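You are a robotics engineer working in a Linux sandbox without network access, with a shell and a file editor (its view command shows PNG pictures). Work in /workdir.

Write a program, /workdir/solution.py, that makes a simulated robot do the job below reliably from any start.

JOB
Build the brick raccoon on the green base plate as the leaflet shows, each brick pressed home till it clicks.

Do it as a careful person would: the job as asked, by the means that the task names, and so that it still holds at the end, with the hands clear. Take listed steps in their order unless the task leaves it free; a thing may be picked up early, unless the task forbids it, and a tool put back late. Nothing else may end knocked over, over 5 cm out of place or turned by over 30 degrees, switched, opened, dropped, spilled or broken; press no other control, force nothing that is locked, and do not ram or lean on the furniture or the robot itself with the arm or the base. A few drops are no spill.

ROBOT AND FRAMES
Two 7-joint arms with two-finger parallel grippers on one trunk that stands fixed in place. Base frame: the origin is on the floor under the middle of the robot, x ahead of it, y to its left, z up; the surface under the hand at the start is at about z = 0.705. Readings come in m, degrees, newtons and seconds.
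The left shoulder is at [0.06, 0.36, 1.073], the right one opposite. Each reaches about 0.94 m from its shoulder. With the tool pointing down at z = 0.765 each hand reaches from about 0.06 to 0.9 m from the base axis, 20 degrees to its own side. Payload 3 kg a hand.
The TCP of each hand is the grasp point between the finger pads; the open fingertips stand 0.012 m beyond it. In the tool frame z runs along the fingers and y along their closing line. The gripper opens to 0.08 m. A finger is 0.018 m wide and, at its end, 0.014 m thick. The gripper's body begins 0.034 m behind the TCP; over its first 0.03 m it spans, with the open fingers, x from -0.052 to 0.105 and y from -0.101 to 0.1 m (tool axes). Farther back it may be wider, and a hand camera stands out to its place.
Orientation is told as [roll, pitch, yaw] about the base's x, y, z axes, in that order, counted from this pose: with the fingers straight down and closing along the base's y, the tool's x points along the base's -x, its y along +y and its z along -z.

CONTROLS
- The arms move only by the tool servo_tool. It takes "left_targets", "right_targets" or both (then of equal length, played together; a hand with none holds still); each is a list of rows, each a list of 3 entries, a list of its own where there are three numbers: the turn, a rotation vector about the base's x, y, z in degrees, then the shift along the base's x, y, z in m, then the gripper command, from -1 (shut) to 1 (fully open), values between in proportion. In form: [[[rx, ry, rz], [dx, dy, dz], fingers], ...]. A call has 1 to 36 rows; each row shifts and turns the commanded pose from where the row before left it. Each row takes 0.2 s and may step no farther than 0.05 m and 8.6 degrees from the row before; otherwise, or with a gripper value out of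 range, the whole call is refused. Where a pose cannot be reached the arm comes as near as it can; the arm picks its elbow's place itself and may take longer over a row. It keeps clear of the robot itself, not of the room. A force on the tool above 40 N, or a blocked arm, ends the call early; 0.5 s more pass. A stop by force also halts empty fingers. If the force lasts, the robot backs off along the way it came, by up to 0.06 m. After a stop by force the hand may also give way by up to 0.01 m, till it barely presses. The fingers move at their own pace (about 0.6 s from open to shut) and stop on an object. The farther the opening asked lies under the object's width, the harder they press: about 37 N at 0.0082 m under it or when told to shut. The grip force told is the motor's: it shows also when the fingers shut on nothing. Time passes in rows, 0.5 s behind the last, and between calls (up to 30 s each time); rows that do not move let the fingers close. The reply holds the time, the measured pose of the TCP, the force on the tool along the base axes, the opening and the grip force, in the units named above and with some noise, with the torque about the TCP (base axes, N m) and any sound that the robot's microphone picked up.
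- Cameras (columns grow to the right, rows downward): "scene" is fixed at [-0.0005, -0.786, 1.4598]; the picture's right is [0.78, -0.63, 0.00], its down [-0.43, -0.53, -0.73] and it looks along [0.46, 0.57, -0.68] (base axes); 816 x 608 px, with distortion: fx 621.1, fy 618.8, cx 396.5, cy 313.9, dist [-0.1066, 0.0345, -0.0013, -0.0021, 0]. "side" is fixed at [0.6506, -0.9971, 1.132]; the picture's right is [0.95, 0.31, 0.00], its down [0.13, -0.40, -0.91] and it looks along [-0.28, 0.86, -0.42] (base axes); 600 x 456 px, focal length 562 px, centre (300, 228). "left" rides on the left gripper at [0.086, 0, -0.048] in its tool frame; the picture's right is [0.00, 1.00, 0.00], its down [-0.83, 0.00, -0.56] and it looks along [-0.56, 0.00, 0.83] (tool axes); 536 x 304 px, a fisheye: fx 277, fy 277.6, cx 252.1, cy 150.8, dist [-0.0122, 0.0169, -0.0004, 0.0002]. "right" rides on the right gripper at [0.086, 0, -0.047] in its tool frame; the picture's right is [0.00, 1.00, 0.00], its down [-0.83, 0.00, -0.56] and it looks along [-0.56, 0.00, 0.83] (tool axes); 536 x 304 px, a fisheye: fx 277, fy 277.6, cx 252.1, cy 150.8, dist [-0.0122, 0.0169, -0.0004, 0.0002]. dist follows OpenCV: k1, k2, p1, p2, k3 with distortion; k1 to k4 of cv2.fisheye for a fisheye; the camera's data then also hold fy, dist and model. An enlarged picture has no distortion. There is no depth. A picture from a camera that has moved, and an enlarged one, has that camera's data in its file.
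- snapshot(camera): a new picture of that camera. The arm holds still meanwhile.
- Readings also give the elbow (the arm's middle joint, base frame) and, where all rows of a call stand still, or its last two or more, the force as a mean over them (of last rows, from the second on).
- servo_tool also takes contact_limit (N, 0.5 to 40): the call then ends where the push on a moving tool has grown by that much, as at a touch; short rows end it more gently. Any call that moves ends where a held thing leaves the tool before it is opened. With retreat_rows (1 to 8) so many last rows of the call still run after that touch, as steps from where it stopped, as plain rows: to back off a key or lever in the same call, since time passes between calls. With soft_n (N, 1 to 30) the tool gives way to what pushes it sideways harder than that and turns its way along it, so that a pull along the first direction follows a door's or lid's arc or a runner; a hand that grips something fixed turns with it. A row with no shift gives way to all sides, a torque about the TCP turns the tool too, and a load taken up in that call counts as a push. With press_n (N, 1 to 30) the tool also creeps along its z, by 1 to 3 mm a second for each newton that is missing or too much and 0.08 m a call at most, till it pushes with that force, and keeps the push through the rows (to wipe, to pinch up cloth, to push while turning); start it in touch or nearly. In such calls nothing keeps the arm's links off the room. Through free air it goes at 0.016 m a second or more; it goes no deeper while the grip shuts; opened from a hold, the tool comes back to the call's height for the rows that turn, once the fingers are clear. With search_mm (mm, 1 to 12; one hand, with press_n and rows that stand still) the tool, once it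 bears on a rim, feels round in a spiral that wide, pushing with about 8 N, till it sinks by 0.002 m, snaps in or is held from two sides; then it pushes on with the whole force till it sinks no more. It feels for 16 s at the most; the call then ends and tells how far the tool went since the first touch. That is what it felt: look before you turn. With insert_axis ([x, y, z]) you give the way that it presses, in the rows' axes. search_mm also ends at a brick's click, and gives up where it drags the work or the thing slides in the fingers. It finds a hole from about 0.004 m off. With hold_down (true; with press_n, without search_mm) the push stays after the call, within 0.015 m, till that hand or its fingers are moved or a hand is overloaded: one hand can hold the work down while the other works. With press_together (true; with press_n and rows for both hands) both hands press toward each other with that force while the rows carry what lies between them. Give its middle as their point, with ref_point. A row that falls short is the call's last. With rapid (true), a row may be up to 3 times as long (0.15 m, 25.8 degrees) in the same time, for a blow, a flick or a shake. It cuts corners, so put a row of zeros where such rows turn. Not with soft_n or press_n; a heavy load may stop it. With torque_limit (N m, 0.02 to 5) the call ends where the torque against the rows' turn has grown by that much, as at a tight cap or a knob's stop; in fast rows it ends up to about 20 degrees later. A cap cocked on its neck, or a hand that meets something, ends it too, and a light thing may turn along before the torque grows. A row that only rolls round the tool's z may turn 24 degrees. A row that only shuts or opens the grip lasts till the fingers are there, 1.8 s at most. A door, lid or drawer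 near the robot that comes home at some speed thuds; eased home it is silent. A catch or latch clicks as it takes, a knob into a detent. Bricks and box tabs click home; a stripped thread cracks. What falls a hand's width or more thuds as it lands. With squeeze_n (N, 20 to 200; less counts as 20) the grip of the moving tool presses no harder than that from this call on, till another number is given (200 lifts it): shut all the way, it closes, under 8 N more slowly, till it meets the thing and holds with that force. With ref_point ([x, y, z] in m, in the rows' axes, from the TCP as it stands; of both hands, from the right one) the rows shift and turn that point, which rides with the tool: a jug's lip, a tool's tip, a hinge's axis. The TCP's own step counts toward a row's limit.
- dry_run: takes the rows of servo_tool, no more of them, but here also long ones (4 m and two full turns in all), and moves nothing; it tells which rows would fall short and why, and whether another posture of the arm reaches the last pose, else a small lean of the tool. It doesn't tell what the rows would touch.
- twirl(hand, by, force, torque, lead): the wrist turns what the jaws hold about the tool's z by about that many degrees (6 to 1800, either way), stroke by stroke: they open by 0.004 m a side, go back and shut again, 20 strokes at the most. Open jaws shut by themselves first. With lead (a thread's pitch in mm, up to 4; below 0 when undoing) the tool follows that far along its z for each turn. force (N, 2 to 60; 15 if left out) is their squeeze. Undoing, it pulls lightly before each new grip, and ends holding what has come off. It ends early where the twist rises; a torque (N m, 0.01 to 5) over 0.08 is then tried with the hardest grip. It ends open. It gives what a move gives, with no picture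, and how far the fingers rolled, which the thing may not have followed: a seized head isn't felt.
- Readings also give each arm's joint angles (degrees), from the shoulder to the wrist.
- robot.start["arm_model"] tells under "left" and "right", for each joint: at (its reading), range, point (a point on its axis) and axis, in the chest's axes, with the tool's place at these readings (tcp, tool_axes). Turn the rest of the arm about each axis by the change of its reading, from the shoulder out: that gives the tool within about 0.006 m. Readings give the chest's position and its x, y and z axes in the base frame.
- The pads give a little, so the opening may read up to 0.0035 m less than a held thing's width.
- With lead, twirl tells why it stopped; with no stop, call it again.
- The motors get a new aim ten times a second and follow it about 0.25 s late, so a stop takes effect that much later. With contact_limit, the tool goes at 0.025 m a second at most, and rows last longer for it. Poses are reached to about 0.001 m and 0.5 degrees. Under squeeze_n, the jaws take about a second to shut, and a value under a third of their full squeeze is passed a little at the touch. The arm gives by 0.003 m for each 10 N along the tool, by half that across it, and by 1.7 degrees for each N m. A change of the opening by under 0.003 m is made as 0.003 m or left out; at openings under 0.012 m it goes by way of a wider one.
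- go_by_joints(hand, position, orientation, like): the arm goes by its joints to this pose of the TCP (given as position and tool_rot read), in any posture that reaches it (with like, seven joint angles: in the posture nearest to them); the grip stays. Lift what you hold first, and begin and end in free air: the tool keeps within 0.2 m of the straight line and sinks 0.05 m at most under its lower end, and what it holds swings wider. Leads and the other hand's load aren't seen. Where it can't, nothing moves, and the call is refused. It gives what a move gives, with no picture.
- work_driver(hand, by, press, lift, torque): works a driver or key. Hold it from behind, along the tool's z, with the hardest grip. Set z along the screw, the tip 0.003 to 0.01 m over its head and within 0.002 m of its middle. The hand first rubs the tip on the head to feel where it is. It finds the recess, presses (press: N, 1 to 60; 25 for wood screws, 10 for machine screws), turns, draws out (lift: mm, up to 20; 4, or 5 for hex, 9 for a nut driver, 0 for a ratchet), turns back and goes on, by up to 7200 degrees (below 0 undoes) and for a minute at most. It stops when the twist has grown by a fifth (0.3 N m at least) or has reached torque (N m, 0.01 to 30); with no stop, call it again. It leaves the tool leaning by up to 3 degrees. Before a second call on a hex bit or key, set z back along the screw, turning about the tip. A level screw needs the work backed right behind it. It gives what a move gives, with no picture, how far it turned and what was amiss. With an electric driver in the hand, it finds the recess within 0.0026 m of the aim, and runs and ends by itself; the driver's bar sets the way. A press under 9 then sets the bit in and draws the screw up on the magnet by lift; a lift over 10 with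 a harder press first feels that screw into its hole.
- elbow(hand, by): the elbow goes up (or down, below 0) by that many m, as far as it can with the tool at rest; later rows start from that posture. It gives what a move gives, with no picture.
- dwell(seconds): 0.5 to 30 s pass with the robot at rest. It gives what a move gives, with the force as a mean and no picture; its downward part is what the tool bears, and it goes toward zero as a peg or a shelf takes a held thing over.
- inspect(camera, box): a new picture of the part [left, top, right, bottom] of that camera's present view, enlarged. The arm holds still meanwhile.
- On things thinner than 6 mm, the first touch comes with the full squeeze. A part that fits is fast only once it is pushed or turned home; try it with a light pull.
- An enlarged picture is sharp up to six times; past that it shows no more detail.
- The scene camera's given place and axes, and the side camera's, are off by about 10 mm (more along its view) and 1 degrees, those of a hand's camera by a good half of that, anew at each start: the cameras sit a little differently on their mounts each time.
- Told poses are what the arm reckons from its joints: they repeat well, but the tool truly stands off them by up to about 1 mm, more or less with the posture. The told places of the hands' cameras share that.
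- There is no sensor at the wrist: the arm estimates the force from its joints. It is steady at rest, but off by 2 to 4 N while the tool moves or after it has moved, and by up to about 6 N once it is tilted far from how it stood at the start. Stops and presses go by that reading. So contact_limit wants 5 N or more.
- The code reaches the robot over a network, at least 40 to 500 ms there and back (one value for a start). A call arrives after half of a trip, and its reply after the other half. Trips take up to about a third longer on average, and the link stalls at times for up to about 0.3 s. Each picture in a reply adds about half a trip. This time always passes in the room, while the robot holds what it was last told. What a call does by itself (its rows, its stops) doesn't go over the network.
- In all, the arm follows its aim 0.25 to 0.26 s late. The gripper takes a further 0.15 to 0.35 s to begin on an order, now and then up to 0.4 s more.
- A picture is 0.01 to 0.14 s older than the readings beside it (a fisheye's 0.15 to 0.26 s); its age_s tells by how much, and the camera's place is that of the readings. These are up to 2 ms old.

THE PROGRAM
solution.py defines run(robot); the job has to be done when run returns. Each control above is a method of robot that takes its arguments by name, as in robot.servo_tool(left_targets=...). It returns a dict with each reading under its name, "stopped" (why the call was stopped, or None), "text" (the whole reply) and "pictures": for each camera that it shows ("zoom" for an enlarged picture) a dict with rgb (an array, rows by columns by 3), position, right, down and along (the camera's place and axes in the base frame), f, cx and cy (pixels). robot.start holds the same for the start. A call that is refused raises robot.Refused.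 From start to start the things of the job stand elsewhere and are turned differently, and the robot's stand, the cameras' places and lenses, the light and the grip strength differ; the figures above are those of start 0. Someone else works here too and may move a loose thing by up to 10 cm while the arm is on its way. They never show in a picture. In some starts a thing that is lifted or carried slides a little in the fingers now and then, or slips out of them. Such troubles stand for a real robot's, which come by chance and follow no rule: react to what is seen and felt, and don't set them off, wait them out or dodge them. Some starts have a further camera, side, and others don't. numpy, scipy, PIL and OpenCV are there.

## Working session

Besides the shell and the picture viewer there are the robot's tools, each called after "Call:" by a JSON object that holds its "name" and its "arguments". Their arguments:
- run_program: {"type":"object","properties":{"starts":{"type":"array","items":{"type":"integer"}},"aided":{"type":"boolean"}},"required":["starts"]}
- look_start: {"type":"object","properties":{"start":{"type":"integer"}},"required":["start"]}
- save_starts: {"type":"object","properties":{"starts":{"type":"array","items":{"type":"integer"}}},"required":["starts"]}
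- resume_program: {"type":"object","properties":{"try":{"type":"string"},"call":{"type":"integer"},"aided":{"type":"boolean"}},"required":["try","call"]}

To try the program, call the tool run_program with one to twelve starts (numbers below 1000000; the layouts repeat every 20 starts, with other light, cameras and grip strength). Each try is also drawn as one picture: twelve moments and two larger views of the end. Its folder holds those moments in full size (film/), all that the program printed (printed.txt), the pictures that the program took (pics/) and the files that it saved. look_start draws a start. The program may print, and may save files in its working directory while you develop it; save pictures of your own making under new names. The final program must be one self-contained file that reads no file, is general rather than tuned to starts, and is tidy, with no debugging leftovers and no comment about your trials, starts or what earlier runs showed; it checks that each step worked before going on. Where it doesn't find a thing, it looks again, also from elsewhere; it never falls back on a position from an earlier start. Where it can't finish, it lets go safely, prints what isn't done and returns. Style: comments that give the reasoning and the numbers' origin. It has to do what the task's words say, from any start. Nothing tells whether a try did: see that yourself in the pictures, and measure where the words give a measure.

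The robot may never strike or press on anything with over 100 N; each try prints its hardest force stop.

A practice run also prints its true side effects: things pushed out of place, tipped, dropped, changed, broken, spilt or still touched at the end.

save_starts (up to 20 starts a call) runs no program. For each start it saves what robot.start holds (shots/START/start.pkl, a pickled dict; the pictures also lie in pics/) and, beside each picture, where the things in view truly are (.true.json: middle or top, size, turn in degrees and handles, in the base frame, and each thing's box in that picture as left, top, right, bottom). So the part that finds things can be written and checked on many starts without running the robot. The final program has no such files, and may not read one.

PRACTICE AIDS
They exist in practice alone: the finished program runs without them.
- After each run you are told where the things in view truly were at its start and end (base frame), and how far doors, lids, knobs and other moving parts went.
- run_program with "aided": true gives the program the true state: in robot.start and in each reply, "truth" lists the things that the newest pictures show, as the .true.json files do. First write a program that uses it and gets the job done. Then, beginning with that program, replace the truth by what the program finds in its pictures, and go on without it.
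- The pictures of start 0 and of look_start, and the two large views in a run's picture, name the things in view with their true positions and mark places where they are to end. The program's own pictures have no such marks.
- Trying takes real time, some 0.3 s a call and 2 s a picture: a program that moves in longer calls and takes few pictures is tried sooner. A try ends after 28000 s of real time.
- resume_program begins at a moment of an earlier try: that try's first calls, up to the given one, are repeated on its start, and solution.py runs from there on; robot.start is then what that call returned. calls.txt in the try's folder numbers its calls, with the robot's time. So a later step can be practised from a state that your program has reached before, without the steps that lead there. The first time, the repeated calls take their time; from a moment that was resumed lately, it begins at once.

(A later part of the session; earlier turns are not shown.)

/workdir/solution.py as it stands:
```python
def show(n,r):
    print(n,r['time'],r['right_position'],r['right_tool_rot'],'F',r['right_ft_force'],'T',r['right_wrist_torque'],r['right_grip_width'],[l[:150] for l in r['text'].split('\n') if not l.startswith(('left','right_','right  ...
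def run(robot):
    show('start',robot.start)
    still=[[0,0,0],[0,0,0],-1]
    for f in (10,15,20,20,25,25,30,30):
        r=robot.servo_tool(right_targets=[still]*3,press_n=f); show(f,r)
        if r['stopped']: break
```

```bash
cd /workdir && ls && cat mk.sh && wc -l src/* dev/* && cat src/00* src/10_geometry.py src/12_raccoon.py
```

```text
dev
mk.sh
pics
runs
shots
solution.py
src
start0
view
#!/bin/bash
cd /workdir; cat src/*.py "$@" > solution.py; python -c "import ast;ast.parse(open('solution.py').read())" && wc -l solution.py
   121 src/10_geometry.py
    24 src/12_raccoon.py
   196 src/20_vision.py
   115 src/22_search.py
   162 src/24_bricks.py
    76 src/26_table.py
   147 src/30_scene.py
   151 src/40_arm.py
   220 src/50_plan.py
   294 src/60_build.py
    41 dev/dbg.py
    18 dev/dv.py
    34 dev/e1.py
    14 dev/e2.py
    16 dev/e3.py
    23 dev/e4.py
    37 dev/e5.py
    19 dev/e6.py
    62 dev/explib.py
    15 dev/mont.py
    21 dev/stats.py
    19 dev/sv.py
    19 dev/t1.py
    21 dev/t10.py
    49 dev/t2.py
    16 dev/t3.py
    13 dev/t4.py
    31 dev/t5.py
    15 dev/t6.py
    16 dev/t7.py
    19 dev/t8.py
    31 dev/t9.py
  2055 total
import functools
import itertools

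import cv2
import numpy as np
from scipy.optimize import least_squares, linear_sum_assignment
from scipy.spatial.transform import Rotation

MM = 0.001
UP = np.array([0.0, 0.0, 1.0])

# Sizes of the bricks, measured in enlarged pictures against the 16 mm stud pitch.
PITCH = 16 * MM
HEIGHT = 19.2 * MM
PLATE_HEIGHT = 6.4 * MM
STUD_HEIGHT = 4.2 * MM
STUD_RADIUS = 4.6 * MM
HOLE_RADIUS = 2.85 * MM
SLOPE_LIP = 7.1 * MM
PLAY = 0.1 * MM         # each wall stands so far inside its grid line
BEVEL = 0.1 * MM        # and the edges that show lie this much further in


def turn(axis, degrees):
    """Rotation matrix about a unit axis."""
    return cv2.Rodrigues(np.asarray(axis, float) * np.radians(degrees))[0]


def pose(place=(0, 0, 0), axes=None, yaw=0.0):
    """4 x 4 pose from a place and either its axes or a turn about the vertical."""
    T = np.eye(4)
    T[:3, :3] = turn(UP, yaw) if axes is None else axes
    T[:3, 3] = place
    return T


def inverse(T):
    return pose(-T[:3, :3].T @ T[:3, 3], T[:3, :3].T)


def carry(T, points):
    """Points of a frame, told in the frame's parent."""
    return np.asarray(points, float) @ T[:3, :3].T + T[:3, 3]


def turn_vector(R):
    """Rotation vector in degrees."""
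    return Rotation.from_matrix(R).as_rotvec(degrees=True)


def norm(v):
    return float(np.linalg.norm(v))


def unit(v):
    return v / np.maximum(np.linalg.norm(v, axis=-1, keepdims=True), 1e-12)


def yaw_of(T):
    return float(np.degrees(np.arctan2(T[1, 0], T[0, 0])))


def wrap(angle, period=360.0):
    return (angle + period / 2) % period - period / 2


class Solid:
    """A convex prism (an x-z outline drawn out along y) with studs on top."""

    def __init__(self, outline, y_from, y_to, studs=()):
        n = len(outline)
        self.corners = np.array([(x, y, z) for y in (y_from, y_to) for x, z in outline])
        sides = np.roll(outline, -1, 0) - np.array(outline)
        normals = unit(np.array([(dz, 0, -dx) for dx, dz in sides]))
        self.normals = np.vstack([normals, [(0, -1, 0), (0, 1, 0)]])
        self.offsets = (self.corners @ self.normals.T).max(0)
        # Each edge: its two corners and the two faces that meet there.
        self.edges = [(i + k * n, (i + 1) % n + k * n, i, n + k) for k in (0, 1) for i in range(n)]
        self.edges += [(i, i + n, i, (i - 1) % n) for i in range(n)]
        self.studs = np.array(studs, float).reshape(-1, 3)
        self.low, self.high = self.corners.min(0), self.corners.max(0)
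        self.middle = (self.low + self.high) / 2
        ring = STUD_RADIUS * np.array([(np.cos(a), np.sin(a), 0) for a in np.arange(8) * np.pi / 4])
        self.hull = np.vstack([self.corners] + [stud + ring for stud in self.studs])

    def hides(self, points, eye, margin):
        """Which points (own frame) the solid, grown by margin, hides from the eye."""
        rays = eye - points
        gap = self.offsets + margin - points @ self.normals.T
        rate = rays @ self.normals.T
        at = gap / np.where(np.abs(rate) < 1e-12, 1e-12, rate)
        enter = np.where(rate <= -1e-12, at, 0).max(1).clip(0)
        hidden = enter < np.where(rate > -1e-12, at, 1).min(1)
        if len(self.studs):
            top = self.studs[0, 2] - 0.2 * MM
            rise = np.where(np.abs(rays[:, 2]) < 1e-9, 1e-9, rays[:, 2])
            ends = np.sort([(top - STUD_HEIGHT - points[:, 2]) / rise, (top - points[:, 2]) / rise], 0).clip(0, 1)
            apart = self.studs[None, :, :2] - points[:, None, :2]
            flat = rays[:, None, :2]
            at = (apart * flat).sum(2) / np.maximum((flat ** 2).sum(2), 1e-12)
            at = at.clip(ends[0][:, None], ends[1][:, None])
            near = ((apart - at[..., None] * flat) ** 2).sum(2) < (STUD_RADIUS + 0.7 * MM) ** 2
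            hidden |= near.any(1) & (ends[1] > ends[0])
        return hidden


def block(low, high):
    return Solid([(low[0], low[2]), (high[0], low[2]), (high[0], high[2]), (low[0], high[2])], low[1], high[1])


def brick_solid(length, width, height=HEIGHT, sloped=False):
    """A brick with its origin in the middle of its underside; a slope falls toward +x."""
    a, b = (n * PITCH / 2 - PLAY - BEVEL for n in (length, width))
    roof = [(a, SLOPE_LIP), (0, height - BEVEL)] if sloped else [(a, height - BEVEL)]
    studs = [((i - (length - 1) / 2) * PITCH, (j - (width - 1) / 2) * PITCH, height + STUD_HEIGHT)
             for i in range(1 if sloped else length) for j in range(width)]
    return Solid([(-a, BEVEL), (a, BEVEL)] + roof + [(-a, height - BEVEL)], -b, b, studs)


SHAPES = {"2x2": brick_solid(2, 2), "2x3": brick_solid(3, 2), "2x6": brick_solid(6, 2),
          "slope": brick_solid(2, 2, sloped=True), "plate": brick_solid(10, 6, PLATE_HEIGHT)}


class Slot:
    """Where the leaflet puts a brick, in the plate's frame: x along the plate, y to the back."""

    def __init__(self, step, colour, shape, x, y=0, yaw=0):
        self.step, self.colour, self.shape, self.solid = step, colour, shape, SHAPES[shape]
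        self.pose = pose((x * PITCH, y * PITCH, PLATE_HEIGHT + (step - 2) * HEIGHT), yaw=yaw)

    def __str__(self):
        return f"step {self.step}: {self.colour} {self.shape} at stud {self.pose[0, 3] / PITCH:+.0f}"


# The leaflet's steps 2 to 9, a layer each (step 1 is the bare plate). Places are in studs from the plate's
# middle. Within a step the middle brick goes first, so that none has to be fitted in between two others.
RACCOON = [Slot(*row) for row in (
    (2, "black", "2x3", -3, -0.5, 90), (2, "black", "2x3", 1, -0.5, 90), (2, "grey", "2x2", 4),
    (3, "grey", "2x6", -1), (3, "black", "2x2", 4),
    (4, "white", "2x2", -1), (4, "grey", "2x2", -3), (4, "grey", "2x2", 1), (4, "grey", "2x2", 4),
    (5, "white", "2x2", -1), (5, "grey", "slope", -3, 0, 180), (5, "grey", "slope", 1), (5, "black", "slope", 4),
    (6, "white", "2x6", -1),
    (7, "grey", "2x2", -1), (7, "black", "2x2", -3), (7, "black", "2x2", 1),
    (8, "grey", "2x6", -1),
    (9, "black", "slope", -3), (9, "black", "slope", 1, 0, 180))]cat: 'src/00*': No such file or directory
```

```bash
cd /workdir && cat src/20_vision.py src/22_search.py
```

```text
# The hand camera's place and axes on the tool, as told; each start's own error is calibrated.
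CAMERA_MOUNT = pose((0.086, 0, -0.0475), unit(np.array([[0, 1, 0], [-0.827, 0, -0.562], [-0.562, 0, 0.827]])).T)


class View:
    """An enlarged (so undistorted) picture with the pose of its camera."""

    def __init__(self, picture, correction=None):
        axes = np.array([picture["right"], picture["down"], picture["along"]], float).T
        u, _, vt = np.linalg.svd(axes)
        self.told = pose(picture["position"], u @ vt)
        self.pose = self.told if correction is None else self.told @ correction
        self.f = picture["f"]
        self.centre = np.array([picture["cx"], picture["cy"]]) - 0.5    # pixel middles are whole numbers
        self.rgb = picture["rgb"].astype(np.float32)

    @property
    def eye(self):
        return self.pose[:3, 3]

    def project(self, points):
        q = (np.asarray(points) - self.eye) @ self.pose[:3, :3]
        return self.centre + self.f * q[..., :2] / np.maximum(q[..., 2:], 1e-3)

    def on_level(self, pixels, z):
        """Where the pixels' rays meet the level plane at height z."""
        q = (np.asarray(pixels, float) - self.centre) / self.f
        rays = np.concatenate([q, np.ones_like(q[..., :1])], -1) @ self.pose[:3, :3].T
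        return self.eye + rays * (z - self.eye[2]) / np.minimum(rays[..., 2:], -0.05)

    def pixel_size(self, point):
        return max((point - self.eye) @ self.pose[:3, 2], 0.02) / self.f

    def shows(self, pixels, margin=0):
        size = np.array(self.rgb.shape[1::-1])
        return ((pixels >= margin) & (pixels <= size - 1 - margin)).all(-1)

    def sample(self, image, pixels):
        """Values of an image of this view at any array of pixels."""
        grid = np.ascontiguousarray(pixels, np.float32)
        flat = grid.reshape(len(grid), -1, 2)
        values = cv2.remap(image, flat, None, cv2.INTER_LINEAR, borderMode=cv2.BORDER_REPLICATE)
        return values.reshape(grid.shape[:-1] + image.shape[2:])

    def coarse(self, factor):
        """The same view with pixels so many times as large."""
        small = object.__new__(View)
        small.__dict__.update(self.__dict__)
        side = int(round(len(self.rgb) / max(factor, 1.0)))
        scale = side / len(self.rgb)
        small.rgb = cv2.resize(self.rgb, (side, side), interpolation=cv2.INTER_AREA)
        small.f, small.centre = self.f * scale, (self.centre + 0.5) * scale - 0.5
        return small


class Model:
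    """Solids that are fixed to each other, as points on their edges and on the rims of their stud holes."""

    def __init__(self, parts, spacing=2.5 * MM, rim_points=12):
        self.parts = parts
        rows = []
        for index, (solid, T) in enumerate(parts):
            R = T[:3, :3]
            for i, j, face_a, face_b in solid.edges:
                start, along = solid.corners[i], solid.corners[j] - solid.corners[i]
                n = max(1, int(norm(along) / spacing))
                faces = R @ solid.normals[face_a], R @ solid.normals[face_b]
                rows += [(carry(T, start + along * (k + 1) / (n + 1)), R @ unit(along), *faces, index, -1)
                         for k in range(n)]
            for number, stud in enumerate(solid.studs):
                for a in np.arange(rim_points) * 2 * np.pi / rim_points:
                    point = stud + HOLE_RADIUS * np.array([np.cos(a), np.sin(a), 0])
                    rows.append((carry(T, point), R @ (-np.sin(a), np.cos(a), 0), R[:, 2], R[:, 2], index, number))
        columns = [np.array(column) for column in zip(*rows)]
        buried = np.zeros(len(rows), bool)
        for index, (solid, T) in enumerate(parts):
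            depth = (carry(inverse(T), columns[0]) @ solid.normals.T - solid.offsets).max(1)
            buried |= (depth < -0.5 * MM) & (columns[4] != index)
        self.points, self.tangents, self.face_a, self.face_b, self.part, self.stud = (c[~buried] for c in columns)
        self.hull = np.vstack([carry(T, solid.hull) for solid, T in parts])
        self.middle = (self.hull.min(0) + self.hull.max(0)) / 2

    def seen(self, T, view, blockers=()):
        """Indices of the points that the view shows with the model at pose T."""
        eye = carry(inverse(T), view.eye)
        sight = unit(eye - self.points)
        facing = np.stack([(sight * self.face_a).sum(1), (sight * self.face_b).sum(1)])
        # A face seen under less than 7 degrees has its edges too near together to tell apart.
        keep = (facing.max(0) > np.where(self.stud < 0, 0.12, 0.3))
        keep = np.flatnonzero(keep & view.shows(view.project(carry(T, self.points)), 4))
        others = [(solid, inverse(T) @ place, 1.0 * MM) for solid, place in blockers]
        for solid, place, margin in [(s, p, -0.05 * MM) for s, p in self.parts] + others:
            back = inverse(place)
            lifted = self.points[keep] + 0.3 * MM * sight[keep]
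            keep = keep[~solid.hides(carry(back, lifted), carry(back, eye), margin)]
        return keep

    def trace(self, T, view, keep):
        """Places, pixels and picture normals of these points; on a hole's rim the normal points outward."""
        points = carry(T, self.points[keep])
        pixels = view.project(points)
        along = unit(view.project(points + 0.2 * MM * self.tangents[keep] @ T[:3, :3].T) - pixels)
        return points, pixels, np.stack([-along[:, 1], along[:, 0]], 1)


MODELS = {name: Model([(solid, np.eye(4))]) for name, solid in SHAPES.items()}


def edge_profiles(view, pixels, normals, holes, half, length):
    """How edge-like the picture is (0 to 1) at each pixel's step along the normals, from -half to half.

    Each profile is a mean over `length` pixels along the edge, which lifts black-on-black edges out of the
    grain. The contrast is taken against the root of the brightness, as the grain grows that way too.
    """
    across = np.arange(-half - 2, half + 3)[None, :, None, None] * normals[:, None, None]
    tangents = np.stack([normals[:, 1], -normals[:, 0]], 1) * np.where(holes, 0.45, 1.0)[:, None]
    along = np.linspace(-length / 2, length / 2, 7)[None, None, :, None] * tangents[:, None, None]
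    line = view.sample(view.rgb, pixels[:, None, None] + across + along).mean(2)
    slope = (2 * (line[:, 3:-1] - line[:, 1:-3]) + line[:, 4:] - line[:, :-4]) / 3
    contrast = np.where(holes[:, None], slope.mean(2).clip(0), np.sqrt((slope ** 2).mean(2)))
    return contrast / np.sqrt(line[:, 2:-2].mean(2) + 8)


def strongest_edges(profiles):
    """The three highest peaks of each profile: their offsets in pixels and their strengths (0 to 1)."""
    before, middle, after = profiles[:, :-2], profiles[:, 1:-1], profiles[:, 2:]
    peaks = np.where((middle > before) & (middle >= after), middle, 0)
    shift = 0.5 * (after - before) / np.maximum(2 * middle - before - after, 1e-6)
    offsets = np.arange(middle.shape[1]) - middle.shape[1] // 2 + shift.clip(-0.5, 0.5)
    best = np.argsort(-peaks, 1)[:, :3]
    height = np.take_along_axis(peaks, best, 1)
    return np.take_along_axis(offsets, best, 1), height ** 2 / (height ** 2 + EDGE_CONTRAST ** 2)


EDGE_CONTRAST = 0.8     # about three times what the grain alone gives in edge_profiles


class Fit:
    """A model's pose after fitting, with how well the pictures bear each point out (0 to 1)."""

    def __init__(self, model, T, index, support):
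        self.pose, self.support = T, support
        self.part, self.stud = model.part[index], model.stud[index]
        self.quality = float(support.mean()) if len(support) else 0.0

    def of(self, chosen):
        return float(self.support[chosen].mean()) if chosen.any() else 0.0


def fit_model(model, start, views, freedom, axes=np.eye(3), reach=1.5 * MM, blockers=()):
    """Move the model from `start` till its edges lie on those of the pictures.

    freedom: how far it may be off along (m) and about (degrees) the given axes. Each point is drawn to
    the edges near it, in a window that narrows from `reach` to about a pixel.
    """
    spread = np.concatenate([freedom[:3], np.radians(freedom[3:])])
    pivot, total, T = carry(start, model.middle), np.zeros(6), start
    index, support = np.zeros(0, int), np.zeros(0)
    for window in (reach, reach / 2, reach / 4, 0):
        blocks = []
        for view in views:
            size = view.pixel_size(pivot)
            if window and window < size:
                continue
            view = view.coarse(window / size / 5)
            size = view.pixel_size(pivot)
            keep = model.seen(T, view, blockers)
            if len(keep) < 8:
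                continue
            points, pixels, normals = model.trace(T, view, keep)
            half = int(max(window, 0.5 * MM) / size) + 3
            profiles = edge_profiles(view, pixels, normals, model.stud[keep] >= 0, half, max(2.5 * MM / size, 4))
            offsets, strengths = strongest_edges(profiles)
            moves = [np.tile(a, (len(points), 1)) for a in axes.T] + [np.cross(a, points - pivot) for a in axes.T]
            slopes = np.stack([((view.project(points + 1e-5 * m) - pixels) * normals).sum(1) / 1e-5 for m in moves], 1)
            blocks.append((keep, offsets * size, strengths, slopes * size, np.full(len(keep), max(size, 0.15 * MM))))
        if not blocks:
            continue
        index, offsets, strengths, slopes, grain = (np.concatenate(b) for b in zip(*blocks))
        step = np.zeros(6)
        for share in (0.7, 0.6, 0.5, 0.4, 0.3, 0.25):
            width = np.maximum(window * share, grain)[:, None]
            pull = strengths * np.exp(-0.5 * ((offsets - (slopes @ step)[:, None]) / width) ** 2)
            target = (pull ** 2 * offsets).sum(1) / np.maximum((pull ** 2).sum(1), 1e-12)
            # Neighbouring points err together, so each counts for a ninth of a measurement.
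            weight = pull.max(1) / (3 * grain) ** 2
            normal = slopes.T @ (slopes * weight[:, None]) + np.diag(spread ** -2.0)
            step = np.linalg.solve(normal, slopes.T @ (weight * target) - total / spread ** 2)
        total = total + step
        R = cv2.Rodrigues(axes @ total[3:])[0]
        T = pose(pivot + axes @ total[:3] - R @ pivot, R) @ start
        miss = (offsets - (slopes @ step)[:, None]) / np.maximum(1.2 * grain, 0.3 * MM)[:, None]
        support = (strengths * np.exp(-0.5 * miss ** 2)).max(1)
    return Fit(model, T, index, support)


class EdgeMaps:
    """A view at a coarse scale, as maps of edge strength (0 to 1) by direction, for trying many poses."""

    BINS = 16

    def __init__(self, view, point, size=0.7 * MM):
        self.view = view.coarse(size / view.pixel_size(point))
        image = cv2.GaussianBlur(self.view.rgb, (0, 0), 0.7)
        gain = 1 / np.sqrt(image.mean(2, keepdims=True) + 8)
        gx, gy = (cv2.Sobel(image, cv2.CV_32F, a, 1 - a) * gain / 3 for a in (1, 0))
        lines, rims = [], []
        for a in np.arange(self.BINS) * 2 * np.pi / self.BINS:
            across, along = gx * np.cos(a) + gy * np.sin(a), gy * np.cos(a) - gx * np.sin(a)
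            stray = np.sqrt((along ** 2).mean(2))
            lines.append(np.sqrt((across ** 2).mean(2)) - stray)
            rims.append(across.mean(2) - stray)
        maps = np.array(lines + rims, np.float32).clip(0) ** 2
        maps = maps / (maps + EDGE_CONTRAST ** 2)
        self.maps = np.array([0.5 * (m + cv2.dilate(m, np.ones((3, 3)))) for m in maps])
        self.maps[:, [0, -1], :] = self.maps[:, :, [0, -1]] = 0.3

    def rate(self, model, T, shifts, blockers=()):
        """Mean edge strength on the model at pose T moved by each of the shifts."""
        view, side = self.view, self.maps.shape[1]
        keep = model.seen(T, view, blockers)
        if len(keep) < 12:
            return np.zeros(len(shifts))
        keep = keep[::1 + len(keep) // 300]
        points, _, normals = model.trace(T, view, keep)
        bins = np.round(np.arctan2(normals[:, 1], normals[:, 0]) * self.BINS / (2 * np.pi)).astype(int) % self.BINS
        bins += self.BINS * (model.stud[keep] >= 0)
        R = view.pose[:3, :3]
        q = ((points - view.eye) @ R).T.astype(np.float32)[:, None, :] + (shifts @ R).T.astype(np.float32)[:, :, None]
        u, v = ((q[k] / q[2] * view.f + view.centre[k] + 0.5).astype(np.int32).clip(0, side - 1) for k in (0, 1))
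        return self.maps.ravel()[(bins * side + v) * side + u].mean(1)

    def best(self, model, starts, shifts, count=1, blockers=()):
        """The best shift of each start; of those, the `count` best as (rating, pose)."""
        found = []
        for T in starts:
            ratings = self.rate(model, T, shifts, blockers)
            found.append((float(ratings.max()), pose(shifts[ratings.argmax()]) @ T))
        return sorted(found, key=lambda item: -item[0])[:count]


def lattice(x, y, z=0.0, step=1.5 * MM):
    """Shifts on a grid that reaches so far each way along the three axes."""
    ticks = [np.arange(-round(r / step), round(r / step) + 1) * step for r in (x, y, z)]
    return np.array(list(itertools.product(*ticks)))


def spun(T, degrees, axis=UP, about=None):
    """The pose T turned about an axis through its origin or through the given point."""
    about = T[:3, 3] if about is None else about
    R = turn(axis, degrees)
    return pose(about - R @ about, R) @ T


def green_patches(view):
    """Outlines of the patches in the plate's green, largest first; gaps up to 20 mm are bridged."""
    r, g, b = cv2.GaussianBlur(view.rgb, (0, 0), 1.5).transpose(2, 0, 1) + 4
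    mask = ((g > 1.35 * r) & (g > 1.2 * b)).astype(np.uint8)
    mask = cv2.morphologyEx(mask, cv2.MORPH_OPEN, np.ones((3, 3)))
    outlines = cv2.findContours(mask, cv2.RETR_EXTERNAL, cv2.CHAIN_APPROX_NONE)[0]
    return [o[:, 0].astype(float) for o in sorted(outlines, key=cv2.contourArea, reverse=True) if len(o) > 60]


def box_round(points):
    """Middle, length, width and heading of the smallest level rectangle round the points."""
    (x, y), (a, b), angle = cv2.minAreaRect((points[:, :2] / MM).astype(np.float32))
    return np.array([x, y]) * MM, max(a, b) * MM, min(a, b) * MM, angle + (90 if b > a else 0)


def find_bare_plate(view, table):
    """The empty plate in one view, whose camera may still be off by 15 mm; None if it isn't there."""
    model = MODELS["plate"]
    for outline in green_patches(view)[:3]:
        middle, length, width, heading = box_round(view.on_level(outline, table + PLATE_HEIGHT))
        scale = 16 * PITCH / (length + width - 3 * MM)     # the studs and the rim widen the patch a little
        if not (0.8 < scale < 1.25 and 1.3 < length / width < 2.0):
            continue
        top = view.eye + scale * (np.append(middle, table + PLATE_HEIGHT) - view.eye)
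        start = pose(top - PLATE_HEIGHT * UP, yaw=heading)
        starts = [spun(start, a) for a in (-3, -1.5, 0, 1.5, 3)]
        sight = unit(top - view.eye)
        shifts = np.vstack([lattice(6 * MM, 6 * MM) + sight * d * MM for d in (-9, -6, -3, 0, 3, 6, 9)])
        start = EdgeMaps(view, top).best(model, starts, shifts)[0][1]
        fit = fit_model(model, start, [view], [0.01, 0.01, 0.01, 1.5, 1.5, 3], reach=2 * MM)
        if fit.quality > 0.5:
            return fit
    return None


def solve_mount(views, plates):
    """The camera's true seat on the hand: the one with which all views put the plate in one place.

    Returns the correction of the told camera pose, the plate's pose and the remaining miss.
    """
    marks = np.array([(x, y, PLATE_HEIGHT) for x in (-0.04, 0.04) for y in (-0.04, 0.04)])
    plates = [T if T[:3, 0] @ plates[0][:3, 0] > 0 else T @ pose(yaw=180) for T in plates]
    seen = [carry(inverse(view.pose) @ T, marks) for view, T in zip(views, plates)]

    def unpack(x):
        return pose(x[:3], cv2.Rodrigues(x[3:6])[0]), pose(x[6:9], yaw=np.degrees(x[9]))

    def misses(x):
        correction, plate = unpack(x)
        gaps = [carry(view.told @ correction, points) - carry(plate, marks) for view, points in zip(views, seen)]
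        return np.concatenate([np.ravel(gaps) / (0.3 * MM), x[:3] / (8 * MM), x[3:6] / np.radians(1)])

    first = np.concatenate([np.zeros(6), plates[0][:3, 3], [np.radians(yaw_of(plates[0]))]])
    result = least_squares(misses, first, loss="soft_l1", x_scale=1e-3)
    return (*unpack(result.x), float(np.sqrt(np.mean(result.fun[:-6] ** 2))) * 0.3 * MM)
```

```bash
cd /workdir && cat src/24_bricks.py src/26_table.py src/30_scene.py
```

```text
# How many quarter turns about the vertical look different, for each shape.
QUARTERS = {"2x2": 1, "2x3": 2, "2x6": 2, "slope": 4}
# Brightness against the wood beside them: black reads about 0.25, grey 0.73 and white 1.2.
SHADES = {"black": 0.25, "grey": 0.73, "white": 1.2}


class Colours:
    """A view's pixels sorted into bare wood, plate green and the neutral tones of the bricks.

    All is judged against the wood in the same picture, which takes out the camera's cast and exposure.
    """

    def __init__(self, view):
        self.view = view
        r, g, b = cv2.GaussianBlur(view.rgb, (0, 0), 1.2).transpose(2, 0, 1) + 4
        warm, tint = np.log(r / b), np.log(g / np.sqrt(r * b))
        self.green = (g > 1.35 * r) & (g > 1.2 * b)
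        # Wood is 0.35 to 0.75 warm and 0.1 to 0.2 tinted; a neutral brick is about 0.5 less warm than it.
        likely = (warm > 0.3) & (warm < 0.9) & (tint > 0.03) & (tint < 0.3) & (g > 30)
        cooler = warm - (np.median(warm[likely]) if likely.any() else 0.55)
        wood = (np.abs(cooler) < 0.24) & (tint > 0) & (tint < 0.32)
        self.brightness = g
        self.level = self.spread(g, wood & (g > 0.6 * self.spread(g, wood)))
        dark = g < 0.4 * self.level
        self.wood = wood & ~dark
        self.neutral = ((cooler < -0.24) & (cooler > -0.85) | dark) & (np.abs(tint - 0.05) < 0.17) & ~self.green

    @staticmethod
    def spread(image, known):
        """The image's mean over the known pixels round about, within some tenth of the picture."""
        small = [cv2.resize(a.astype(np.float32), (32, 32), interpolation=cv2.INTER_AREA) for a in (image * known, known)]
        total, share = (cv2.GaussianBlur(a, (0, 0), 2.5) + 0.01 * a.mean() + 1e-6 for a in small)
        return cv2.resize(total / share, image.shape[::-1])

    def at(self, image, points):
        """An image's values at the pixels of these points."""
        return self.view.sample(image.astype(np.float32), self.view.project(points)[:, None])[:, 0]

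    def shade(self, shape, T):
        """Brightness of a brick against the wood, on the face that looks up; a slope's roof may glare, so not there."""
        solid = SHAPES[shape]
        if T[2, 2] < 0.9:
            inside = silhouette(self.view, solid, T, -2 * MM)
            return float(np.median((self.brightness / self.level)[inside])) if inside.any() else SHADES["grey"]
        top = lattice(solid.high[0] - 2 * MM, solid.high[1] - 2 * MM, step=2 * MM) + HEIGHT * UP
        apart = np.linalg.norm(top[:, None, :2] - solid.studs[None, :, :2], axis=2).min(1)
        top = carry(T, top[(apart > STUD_RADIUS + MM) & (apart < 0.7 * PITCH) & (top[:, 0] < solid.studs[:, 0].max() + 7 * MM)])
        return float(np.median(self.at(self.brightness, top) / self.at(self.level, top)))


def silhouette(view, solid, T, margin=0.0):
    """Mask of the pixels that a solid covers, grown by the margin."""
    points = carry(T, solid.hull)
    mask = np.zeros(view.rgb.shape[:2], np.uint8)
    cv2.fillConvexPoly(mask, cv2.convexHull(view.project(points).clip(-9000, 9000).round().astype(np.int32)), 1)
    reach = int(round(abs(margin) / view.pixel_size(points.mean(0))))
    disc = cv2.getStructuringElement(cv2.MORPH_ELLIPSE, (2 * reach + 1,) * 2)
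    return (cv2.dilate if margin > 0 else cv2.erode)(mask, disc) > 0


class Brick:
    """A loose brick as seen. `grain` is a pixel's size on it in the best picture, `shades` its brightness in each."""

    def __init__(self, shape, T, quality, grain, shade):
        self.shape, self.solid, self.pose = shape, SHAPES[shape], T
        self.quality, self.grain, self.shades = quality, grain, [shade]
        self.colour = None

    @property
    def middle(self):
        return carry(self.pose, self.solid.middle)

    @property
    def upright(self):
        return self.pose[2, 2] > 0.97

    def unlikeness(self, colour):
        """Glare from the lamps only ever adds brightness, so the darkest sighting counts."""
        return abs(np.sqrt(min(self.shades)) - np.sqrt(SHADES[colour]))

    def overlaps(self, other):
        return any((np.abs(carry(inverse(a.pose), b.middle) - a.solid.middle) < a.solid.high - a.solid.middle + 4 * MM).all()
                   for a, b in ((self, other), (other, self)))


def guess_bricks(maps, seed, floor_at, span, blockers):
    """The likeliest shapes and poses of an upright brick that covers the seed and is at most `span` long."""
    guesses = []
    for shape, quarters in QUARTERS.items():
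        half = SHAPES[shape].high
        if 2 * half[0] > max(span + 10 * MM, 2 * PITCH):
            continue
        step = 3 if shape == "2x6" else 6       # so that no corner is more than 1.3 mm off the nearest try
        shifts = lattice(half[0] - 3 * MM, half[1] - 3 * MM)
        found = []
        for yaw in range(0, 90 * quarters, step):
            start = pose(np.append(seed[:2], floor_at(seed)), yaw=yaw)
            found += maps.best(MODELS[shape], [start], shifts @ start[:3, :3].T, 1, blockers)
        guesses += [(rating, shape, T) for rating, T in sorted(found, key=lambda item: -item[0])[:quarters + 1]]
    top = max(rating for rating, _, _ in guesses)
    return [(shape, pose((T[0, 3], T[1, 3], floor_at(T[:3, 3])), T[:3, :3]))
            for rating, shape, T in guesses if rating > max(top - 0.12, 0.45)]


def weigh(colours, shape, start, blockers):
    """Fit a guess. Returns the evidence for it and the brick, or None if the picture doesn't bear it out.

    The evidence is a sum over the edge points, so a long brick wins over a short one that matches one end of it.
    """
    view = colours.view
    fit = fit_model(MODELS[shape], start, [view], [3 * MM, 3 * MM, 0.7 * MM, 0.3, 0.3, 4], reach=2 * MM, blockers=blockers)
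    inside = silhouette(view, SHAPES[shape], fit.pose, -1.5 * MM)
    if len(fit.support) < 30 or not inside.any():
        return None
    filled = 1 - colours.wood[inside].mean()
    if fit.quality < 0.5 or filled < 0.75 or fit.of(fit.stud >= 0) < 0.45:
        return None
    brick = Brick(shape, fit.pose, fit.quality, view.pixel_size(fit.pose[:3, 3]), colours.shade(shape, fit.pose))
    return (fit.support - 0.5).sum() * filled ** 2, brick


def find_bricks(colours, floor_at, wanted, blockers=()):
    """The upright bricks that a view shows whole, and the middles of the other brick-coloured patches.

    floor_at gives the height of what lies under a point, and wanted tells where to search.
    """
    view = colours.view
    level = floor_at(view.eye)
    size = view.pixel_size(view.on_level(np.array(view.rgb.shape[:2]) / 2, level))
    neutral = cv2.morphologyEx(colours.neutral.astype(np.uint8), cv2.MORPH_CLOSE, np.ones((int(3 * MM / size) | 1,) * 2))
    for solid, T in blockers:
        neutral[silhouette(view, solid, T, 2 * MM)] = 0
    pixels = np.stack(np.meshgrid(*(np.arange(n) for n in neutral.shape[::-1])), -1)
    labels = cv2.connectedComponents(neutral)[1]
    left = neutral * wanted(view.on_level(pixels, level + HEIGHT))
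    found, patches, blockers, maps = [], [], list(blockers), None
    for _ in range(40):
        depth = cv2.distanceTransform(np.pad(left, 1), cv2.DIST_L2, 3)[1:-1, 1:-1]
        row, column = np.unravel_index(depth.argmax(), depth.shape)
        seed = view.on_level([column, row], level + 0.7 * HEIGHT)
        if depth.max() * view.pixel_size(seed) < 6 * MM:
            break
        cv2.circle(left, (int(column), int(row)), int(depth.max() + 2), 0, -1)
        maps = maps or EdgeMaps(view, seed)
        patch = pixels[labels == labels[row, column]]
        span = box_round(view.on_level(patch, seed[2]))[1] if view.shows(patch, 1).all() else np.inf
        weighed = [weigh(colours, shape, T, blockers) for shape, T in guess_bricks(maps, seed, floor_at, span, blockers)]
        brick = max(filter(None, weighed), key=lambda item: item[0], default=(0, None))[1]
        if brick and brick.quality > 0.66:
            blockers.append((brick.solid, brick.pose))
            left[silhouette(view, brick.solid, brick.pose, 2 * MM)] = 0
        if brick and view.shows(view.project(carry(brick.pose, brick.solid.hull)), 6).all():
            found.append(brick)
        else:
            patches.append(seed)
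    bricks = []
    for brick in sorted(found, key=lambda brick: -brick.quality):
        if not any(brick.overlaps(other) for other in bricks):
            bricks.append(brick)
    return bricks, patches


# The trays, measured in pictures from above and by touch.
TRAY_HALF = np.array([133.5 * MM, 148.5 * MM])     # to the middle of the rim
TRAY_FLOOR = 5 * MM
RIM_HEIGHT = 14 * MM
RIM_WIDTH = 6 * MM
CELL = 15 * MM


def level_grid(middle, half, step, z):
    """Points of a level grid as an array of x by y by 3."""
    x, y = (middle[k] + np.arange(-round(half[k] / step), round(half[k] / step) + 1) * step for k in (0, 1))
    return np.stack(np.broadcast_arrays(x[:, None], y[None, :], z), -1)


def find_trays(views, middle, table):
    """Poses of the trays within 0.8 m of the middle, found by their rims: bright lines between two shadows."""
    step, side = 1.5 * MM, 3
    grid = level_grid(middle, (0.36, 0.8), step, table + RIM_HEIGHT - 2 * MM)
    layers = []
    for colours in views:
        pixels = colours.view.project(grid)
        wood = colours.view.sample(colours.wood.astype(np.float32), pixels) > 0.5
        light = cv2.GaussianBlur(np.log(colours.view.sample(colours.brightness, pixels)), (0, 0), 0.7)
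        layers.append((light, wood & colours.view.shows(pixels, 8)))
    seen = np.maximum(sum(wood.astype(np.float32) for _, wood in layers), 1)
    ridges = []
    for axis in (0, 1):
        ridge = sum(wood * (light - (np.roll(light, side, axis) + np.roll(light, -side, axis)) / 2).clip(-0.2, 0.4)
                    for light, wood in layers)
        ridges.append((ridge / seen).astype(np.float32))
    centre = tuple((np.array(grid.shape[1::-1]) - 1) / 2)
    found = []
    for quarter, yaw in itertools.product((0, 1), np.arange(-45, 45, 0.75)):
        half = np.round(TRAY_HALF[::1 - 2 * quarter] / step).astype(int)
        warp = cv2.getRotationMatrix2D(centre, -yaw, 1)
        sides = []
        for axis, ridge in enumerate(ridges):
            box = (2 * half[1], 1) if axis == 0 else (1, 2 * half[0])
            line = cv2.blur(cv2.warpAffine(ridge, warp, grid.shape[1::-1]), box)
            sides += [np.roll(line, sign * half[axis], axis) for sign in (1, -1)]
        score = np.mean(sides, 0) + np.min(sides, 0)
        for part in (slice(0, int(centre[0])), slice(int(centre[0]), None)):
            row, column = np.unravel_index(score[:, part].argmax(), score[:, part].shape)
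            offset = np.array([row - centre[1], column + part.start - centre[0], 0]) * step
            place = np.append(middle[:2], table) + turn(UP, yaw) @ offset
            found.append((score[:, part].max(), pose(place, yaw=yaw + 90 * quarter)))
    trays = []
    for score, T in sorted(found, key=lambda item: -item[0]):
        if score > 0.38 and all(norm(T[:3, 3] - other[:3, 3]) > 2 * TRAY_HALF[0] for other in trays):
            trays.append(T)
    return trays


def find_clutter(sightings, start, table):
    """Middles of the 15 mm cells behind `start` that bear other things, like the leaflet and the toys.

    sightings: views as Colours, each with the known solids in it. A cell counts if some view shows it pale or
    coloured and none shows its wood. That also takes in what a tall thing hides, which errs on the safe side.
    """
    grid = level_grid(start + [0.2, 0, 0], (0.2, 0.8), CELL / 3, table)
    bare, covered = np.zeros((2,) + grid.shape[:2], bool)
    for colours, known in sightings:
        view = colours.view
        showy = ~colours.wood & (~colours.neutral | (colours.brightness > 0.6 * colours.level))
        free = np.ones_like(showy)
        for solid, T in known:
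            free &= ~silhouette(view, solid, T, 4 * MM)
        pixels = view.project(grid)
        for result, mask, share in ((bare, colours.wood, 0.4), (covered, showy, 0.7)):
            result |= cv2.blur(view.sample((mask & free).astype(np.float32), pixels) * view.shows(pixels), (3, 3)) > share
    cells = (covered & ~bare)[::3, ::3]
    cells &= cv2.blur(cells.astype(np.float32), (3, 3)) > 2.5 / 9       # specks and scribbles stand in nobody's way
    # The nearest three cells of each line are all that a hand coming from the robot can meet.
    return grid[::3, ::3][cells & (np.cumsum(cells, 0) <= 3)]


CLUTTER_HEIGHT = 0.27   # taken for all other things on the table: the top of the leaflet, the tallest of them


def box_of(solid, T):
    """The upright box round a solid: x, y, heading (radians), half length, half width and the height of its top."""
    points = carry(T, solid.hull)
    middle, length, width, heading = box_round(points)
    return (*middle, np.radians(heading), length / 2, width / 2, points[:, 2].max())


def level_gaps(points, boxes):
    """How far each point is outside each box, seen from above."""
    dx, dy = (points[:, None, k] - boxes[:, k] for k in (0, 1))
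    c, s = np.cos(boxes[:, 2]), np.sin(boxes[:, 2])
    return np.maximum(np.abs(dx * c + dy * s) - boxes[:, 3], np.abs(dy * c - dx * s) - boxes[:, 4])


def clearance(points, boxes):
    """The least room between the points and the boxes, beside or above them."""
    if not len(boxes):
        return np.inf
    return float(np.maximum(level_gaps(points, boxes), points[:, None, 2] - boxes[:, 5]).min())


class Scene:
    """All that is known about the table: the plate with what is built on it, the loose bricks and the obstacles."""

    def __init__(self, plate):
        self.plate, self.table = plate, plate[2, 3]
        self.trays, self.loose, self.built = [], [], []
        self.clutter = np.zeros((0, 6))
        self.model = MODELS["plate"]

    def parts(self, slots=None):
        """The plate and the bricks on it as solids with their poses in the base frame."""
        slots = self.built if slots is None else slots
        return [(SHAPES["plate"], self.plate)] + [(slot.solid, self.plate @ slot.pose) for slot in slots]

    def add(self, slot):
        self.built.append(slot)
        self.model = Model([(SHAPES["plate"], np.eye(4))] + [(slot.solid, slot.pose) for slot in self.built])
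        self.name_colours()

    def floor_at(self, point):
        in_tray = any((np.abs(carry(inverse(T), point)[:2]) < TRAY_HALF).all() for T in self.trays)
        return self.table + TRAY_FLOOR * in_tray

    def rims(self):
        """The trays' rims as boxes, with 1 mm more each side for how well they are known."""
        boxes = []
        for T, axis, sign in itertools.product(self.trays, (0, 1), (1, -1)):
            middle = T[:2, 3] + sign * TRAY_HALF[axis] * T[:2, axis]
            boxes.append((*middle, np.radians(yaw_of(T) + 90 * axis), RIM_WIDTH / 2 + MM,
                          TRAY_HALF[1 - axis] + RIM_WIDTH / 2, self.table + RIM_HEIGHT))
        return boxes

    def boxes(self, loose=None, slots=None):
        """Boxes round the rims, the building and the loose bricks: all as they are, or only those given."""
        bricks = [(brick.solid, brick.pose) for brick in (self.loose if loose is None else loose)]
        return np.array(self.rims() + [box_of(*part) for part in self.parts(slots) + bricks])

    def set_clutter(self, cells):
        self.clutter = np.array([(x, y, 0, CELL / 2, CELL / 2, self.table + CLUTTER_HEIGHT) for x, y, _ in cells]).reshape(-1, 6)

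    def work_area(self, points, margin=0.0):
        """Which points lie in the strip of the table that the trays and the plate take up, grown by the margin."""
        rows = [T[0, 3] + sign * TRAY_HALF[0] for T in self.trays for sign in (1, -1)]
        rows += [self.plate[0, 3] + reach for reach in ((-0.05, 0.05) if self.trays else (-0.2, 0.1))]
        return (points[..., 0] > min(rows) - margin) & (points[..., 0] < max(rows) + margin)

    def notice(self, colours, fingers, wanted):
        """Bring the loose bricks up to date from a view. Returns those seen in it and the unexplained patches."""
        view, blockers = colours.view, self.parts() + fingers
        for brick in list(self.loose):
            inside = silhouette(view, brick.solid, brick.pose, -3 * MM)
            if view.shows(view.project(brick.middle), 10) and inside.any() and colours.wood[inside].mean() > 0.5:
                self.loose.remove(brick)
        found, patches = find_bricks(colours, self.floor_at, wanted, blockers)
        seen = []
        for brick in found:
            known = [other for other in self.loose if brick.overlaps(other)]
            if known and brick.grain > 0.7 * known[0].grain and brick.quality < known[0].quality - 0.08:
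                # A poorer sight than the one before tells only about the colour.
                if known[0].shape == brick.shape:
                    known[0].shades += brick.shades
                continue
            if known and known[0].shape == brick.shape:
                brick.shades += known[0].shades
            self.loose = [other for other in self.loose if other not in known] + [brick]
            seen.append(brick)
        self.name_colours()
        return seen, patches

    def name_colours(self):
        """Deal out the colours that are still wanted of each shape by the bricks' brightness."""
        for shape in QUARTERS:
            bricks = [brick for brick in self.loose if brick.shape == shape]
            wanted = [slot.colour for slot in RACCOON if slot.shape == shape and slot not in self.built]
            for brick in bricks:
                brick.colour = None
            if bricks and wanted:
                costs = np.array([[brick.unlikeness(colour) ** 2 for colour in wanted] for brick in bricks])
                for row, column in zip(*linear_sum_assignment(costs)):
                    bricks[row].colour = wanted[column] if costs[row, column] < 0.27 ** 2 else None

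    def missing(self):
        """How many of the bricks still to be built haven't been found."""
        return len(RACCOON) - len(self.built) - sum(brick.colour is not None for brick in self.loose)

    def borders_agree(self, colours, plate, blockers):
        """Whether the green ends where this pose puts the plate's sides; the studs alone fit a whole pitch off too."""
        view, half = colours.view, SHAPES["plate"].high
        solids = [(slot.solid, plate @ slot.pose) for slot in self.built] + blockers
        for axis, sign, (outward, green) in itertools.product((0, 1), (1, -1), ((-4 * MM, 1), (13 * MM, 0))):
            points = np.full((15, 3), PLATE_HEIGHT)
            points[:, axis], points[:, 1 - axis] = sign * (half[axis] + outward), np.linspace(-0.85, 0.85, 15) * half[1 - axis]
            points = carry(plate, points)
            points = points[view.shows(view.project(points), 4)]
            for solid, T in solids:
                points = points[~solid.hides(carry(inverse(T), points), carry(inverse(T), view.eye), 3 * MM)]
            if len(points) >= 4 and abs(colours.at(colours.green, points).mean() - green) > 0.6:
                return False
        return True

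    def track(self, colours, blockers, wide=False):
        """Find the building in a view, near its last place or (wide) anywhere. Returns the fit, or None."""
        view = colours.view
        blockers = blockers + [(brick.solid, brick.pose) for brick in self.loose if norm(brick.middle - self.plate[:3, 3]) < 0.15]
        starts, shifts = [spun(self.plate, a) for a in (0, -2, 2, -4, 4)], lattice(9 * MM, 9 * MM)
        if wide:
            rows, columns = np.nonzero(colours.green)
            green = view.on_level(np.stack([columns, rows], 1), self.table + PLATE_HEIGHT)
            green = green[(np.linalg.norm(green - self.plate[:3, 3], axis=1) < 0.2) & self.work_area(green, 0.08)]
            if len(green) < 200:
                return None
            middle = pose(np.append(np.median(green[:, :2], 0), self.table), self.plate[:3, :3])
            starts, shifts = [spun(middle, a) for a in range(-90, 90, 3)], lattice(0.04, 0.04, step=2 * MM)
        best = None
        for _, start in EdgeMaps(view, carry(self.plate, self.model.middle)).best(self.model, starts, shifts, 2 + 3 * wide, blockers):
            fit = fit_model(self.model, start, [view], [4 * MM, 4 * MM, MM, 0.3, 0.3, 3], reach=2 * MM, blockers=blockers)
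            if fit.quality > (best.quality if best else 0.5) and self.borders_agree(colours, fit.pose, blockers):
                best = fit
        if best:
            self.plate = pose(np.append(best.pose[:2, 3], self.table), yaw=yaw_of(best.pose))
        return best
```

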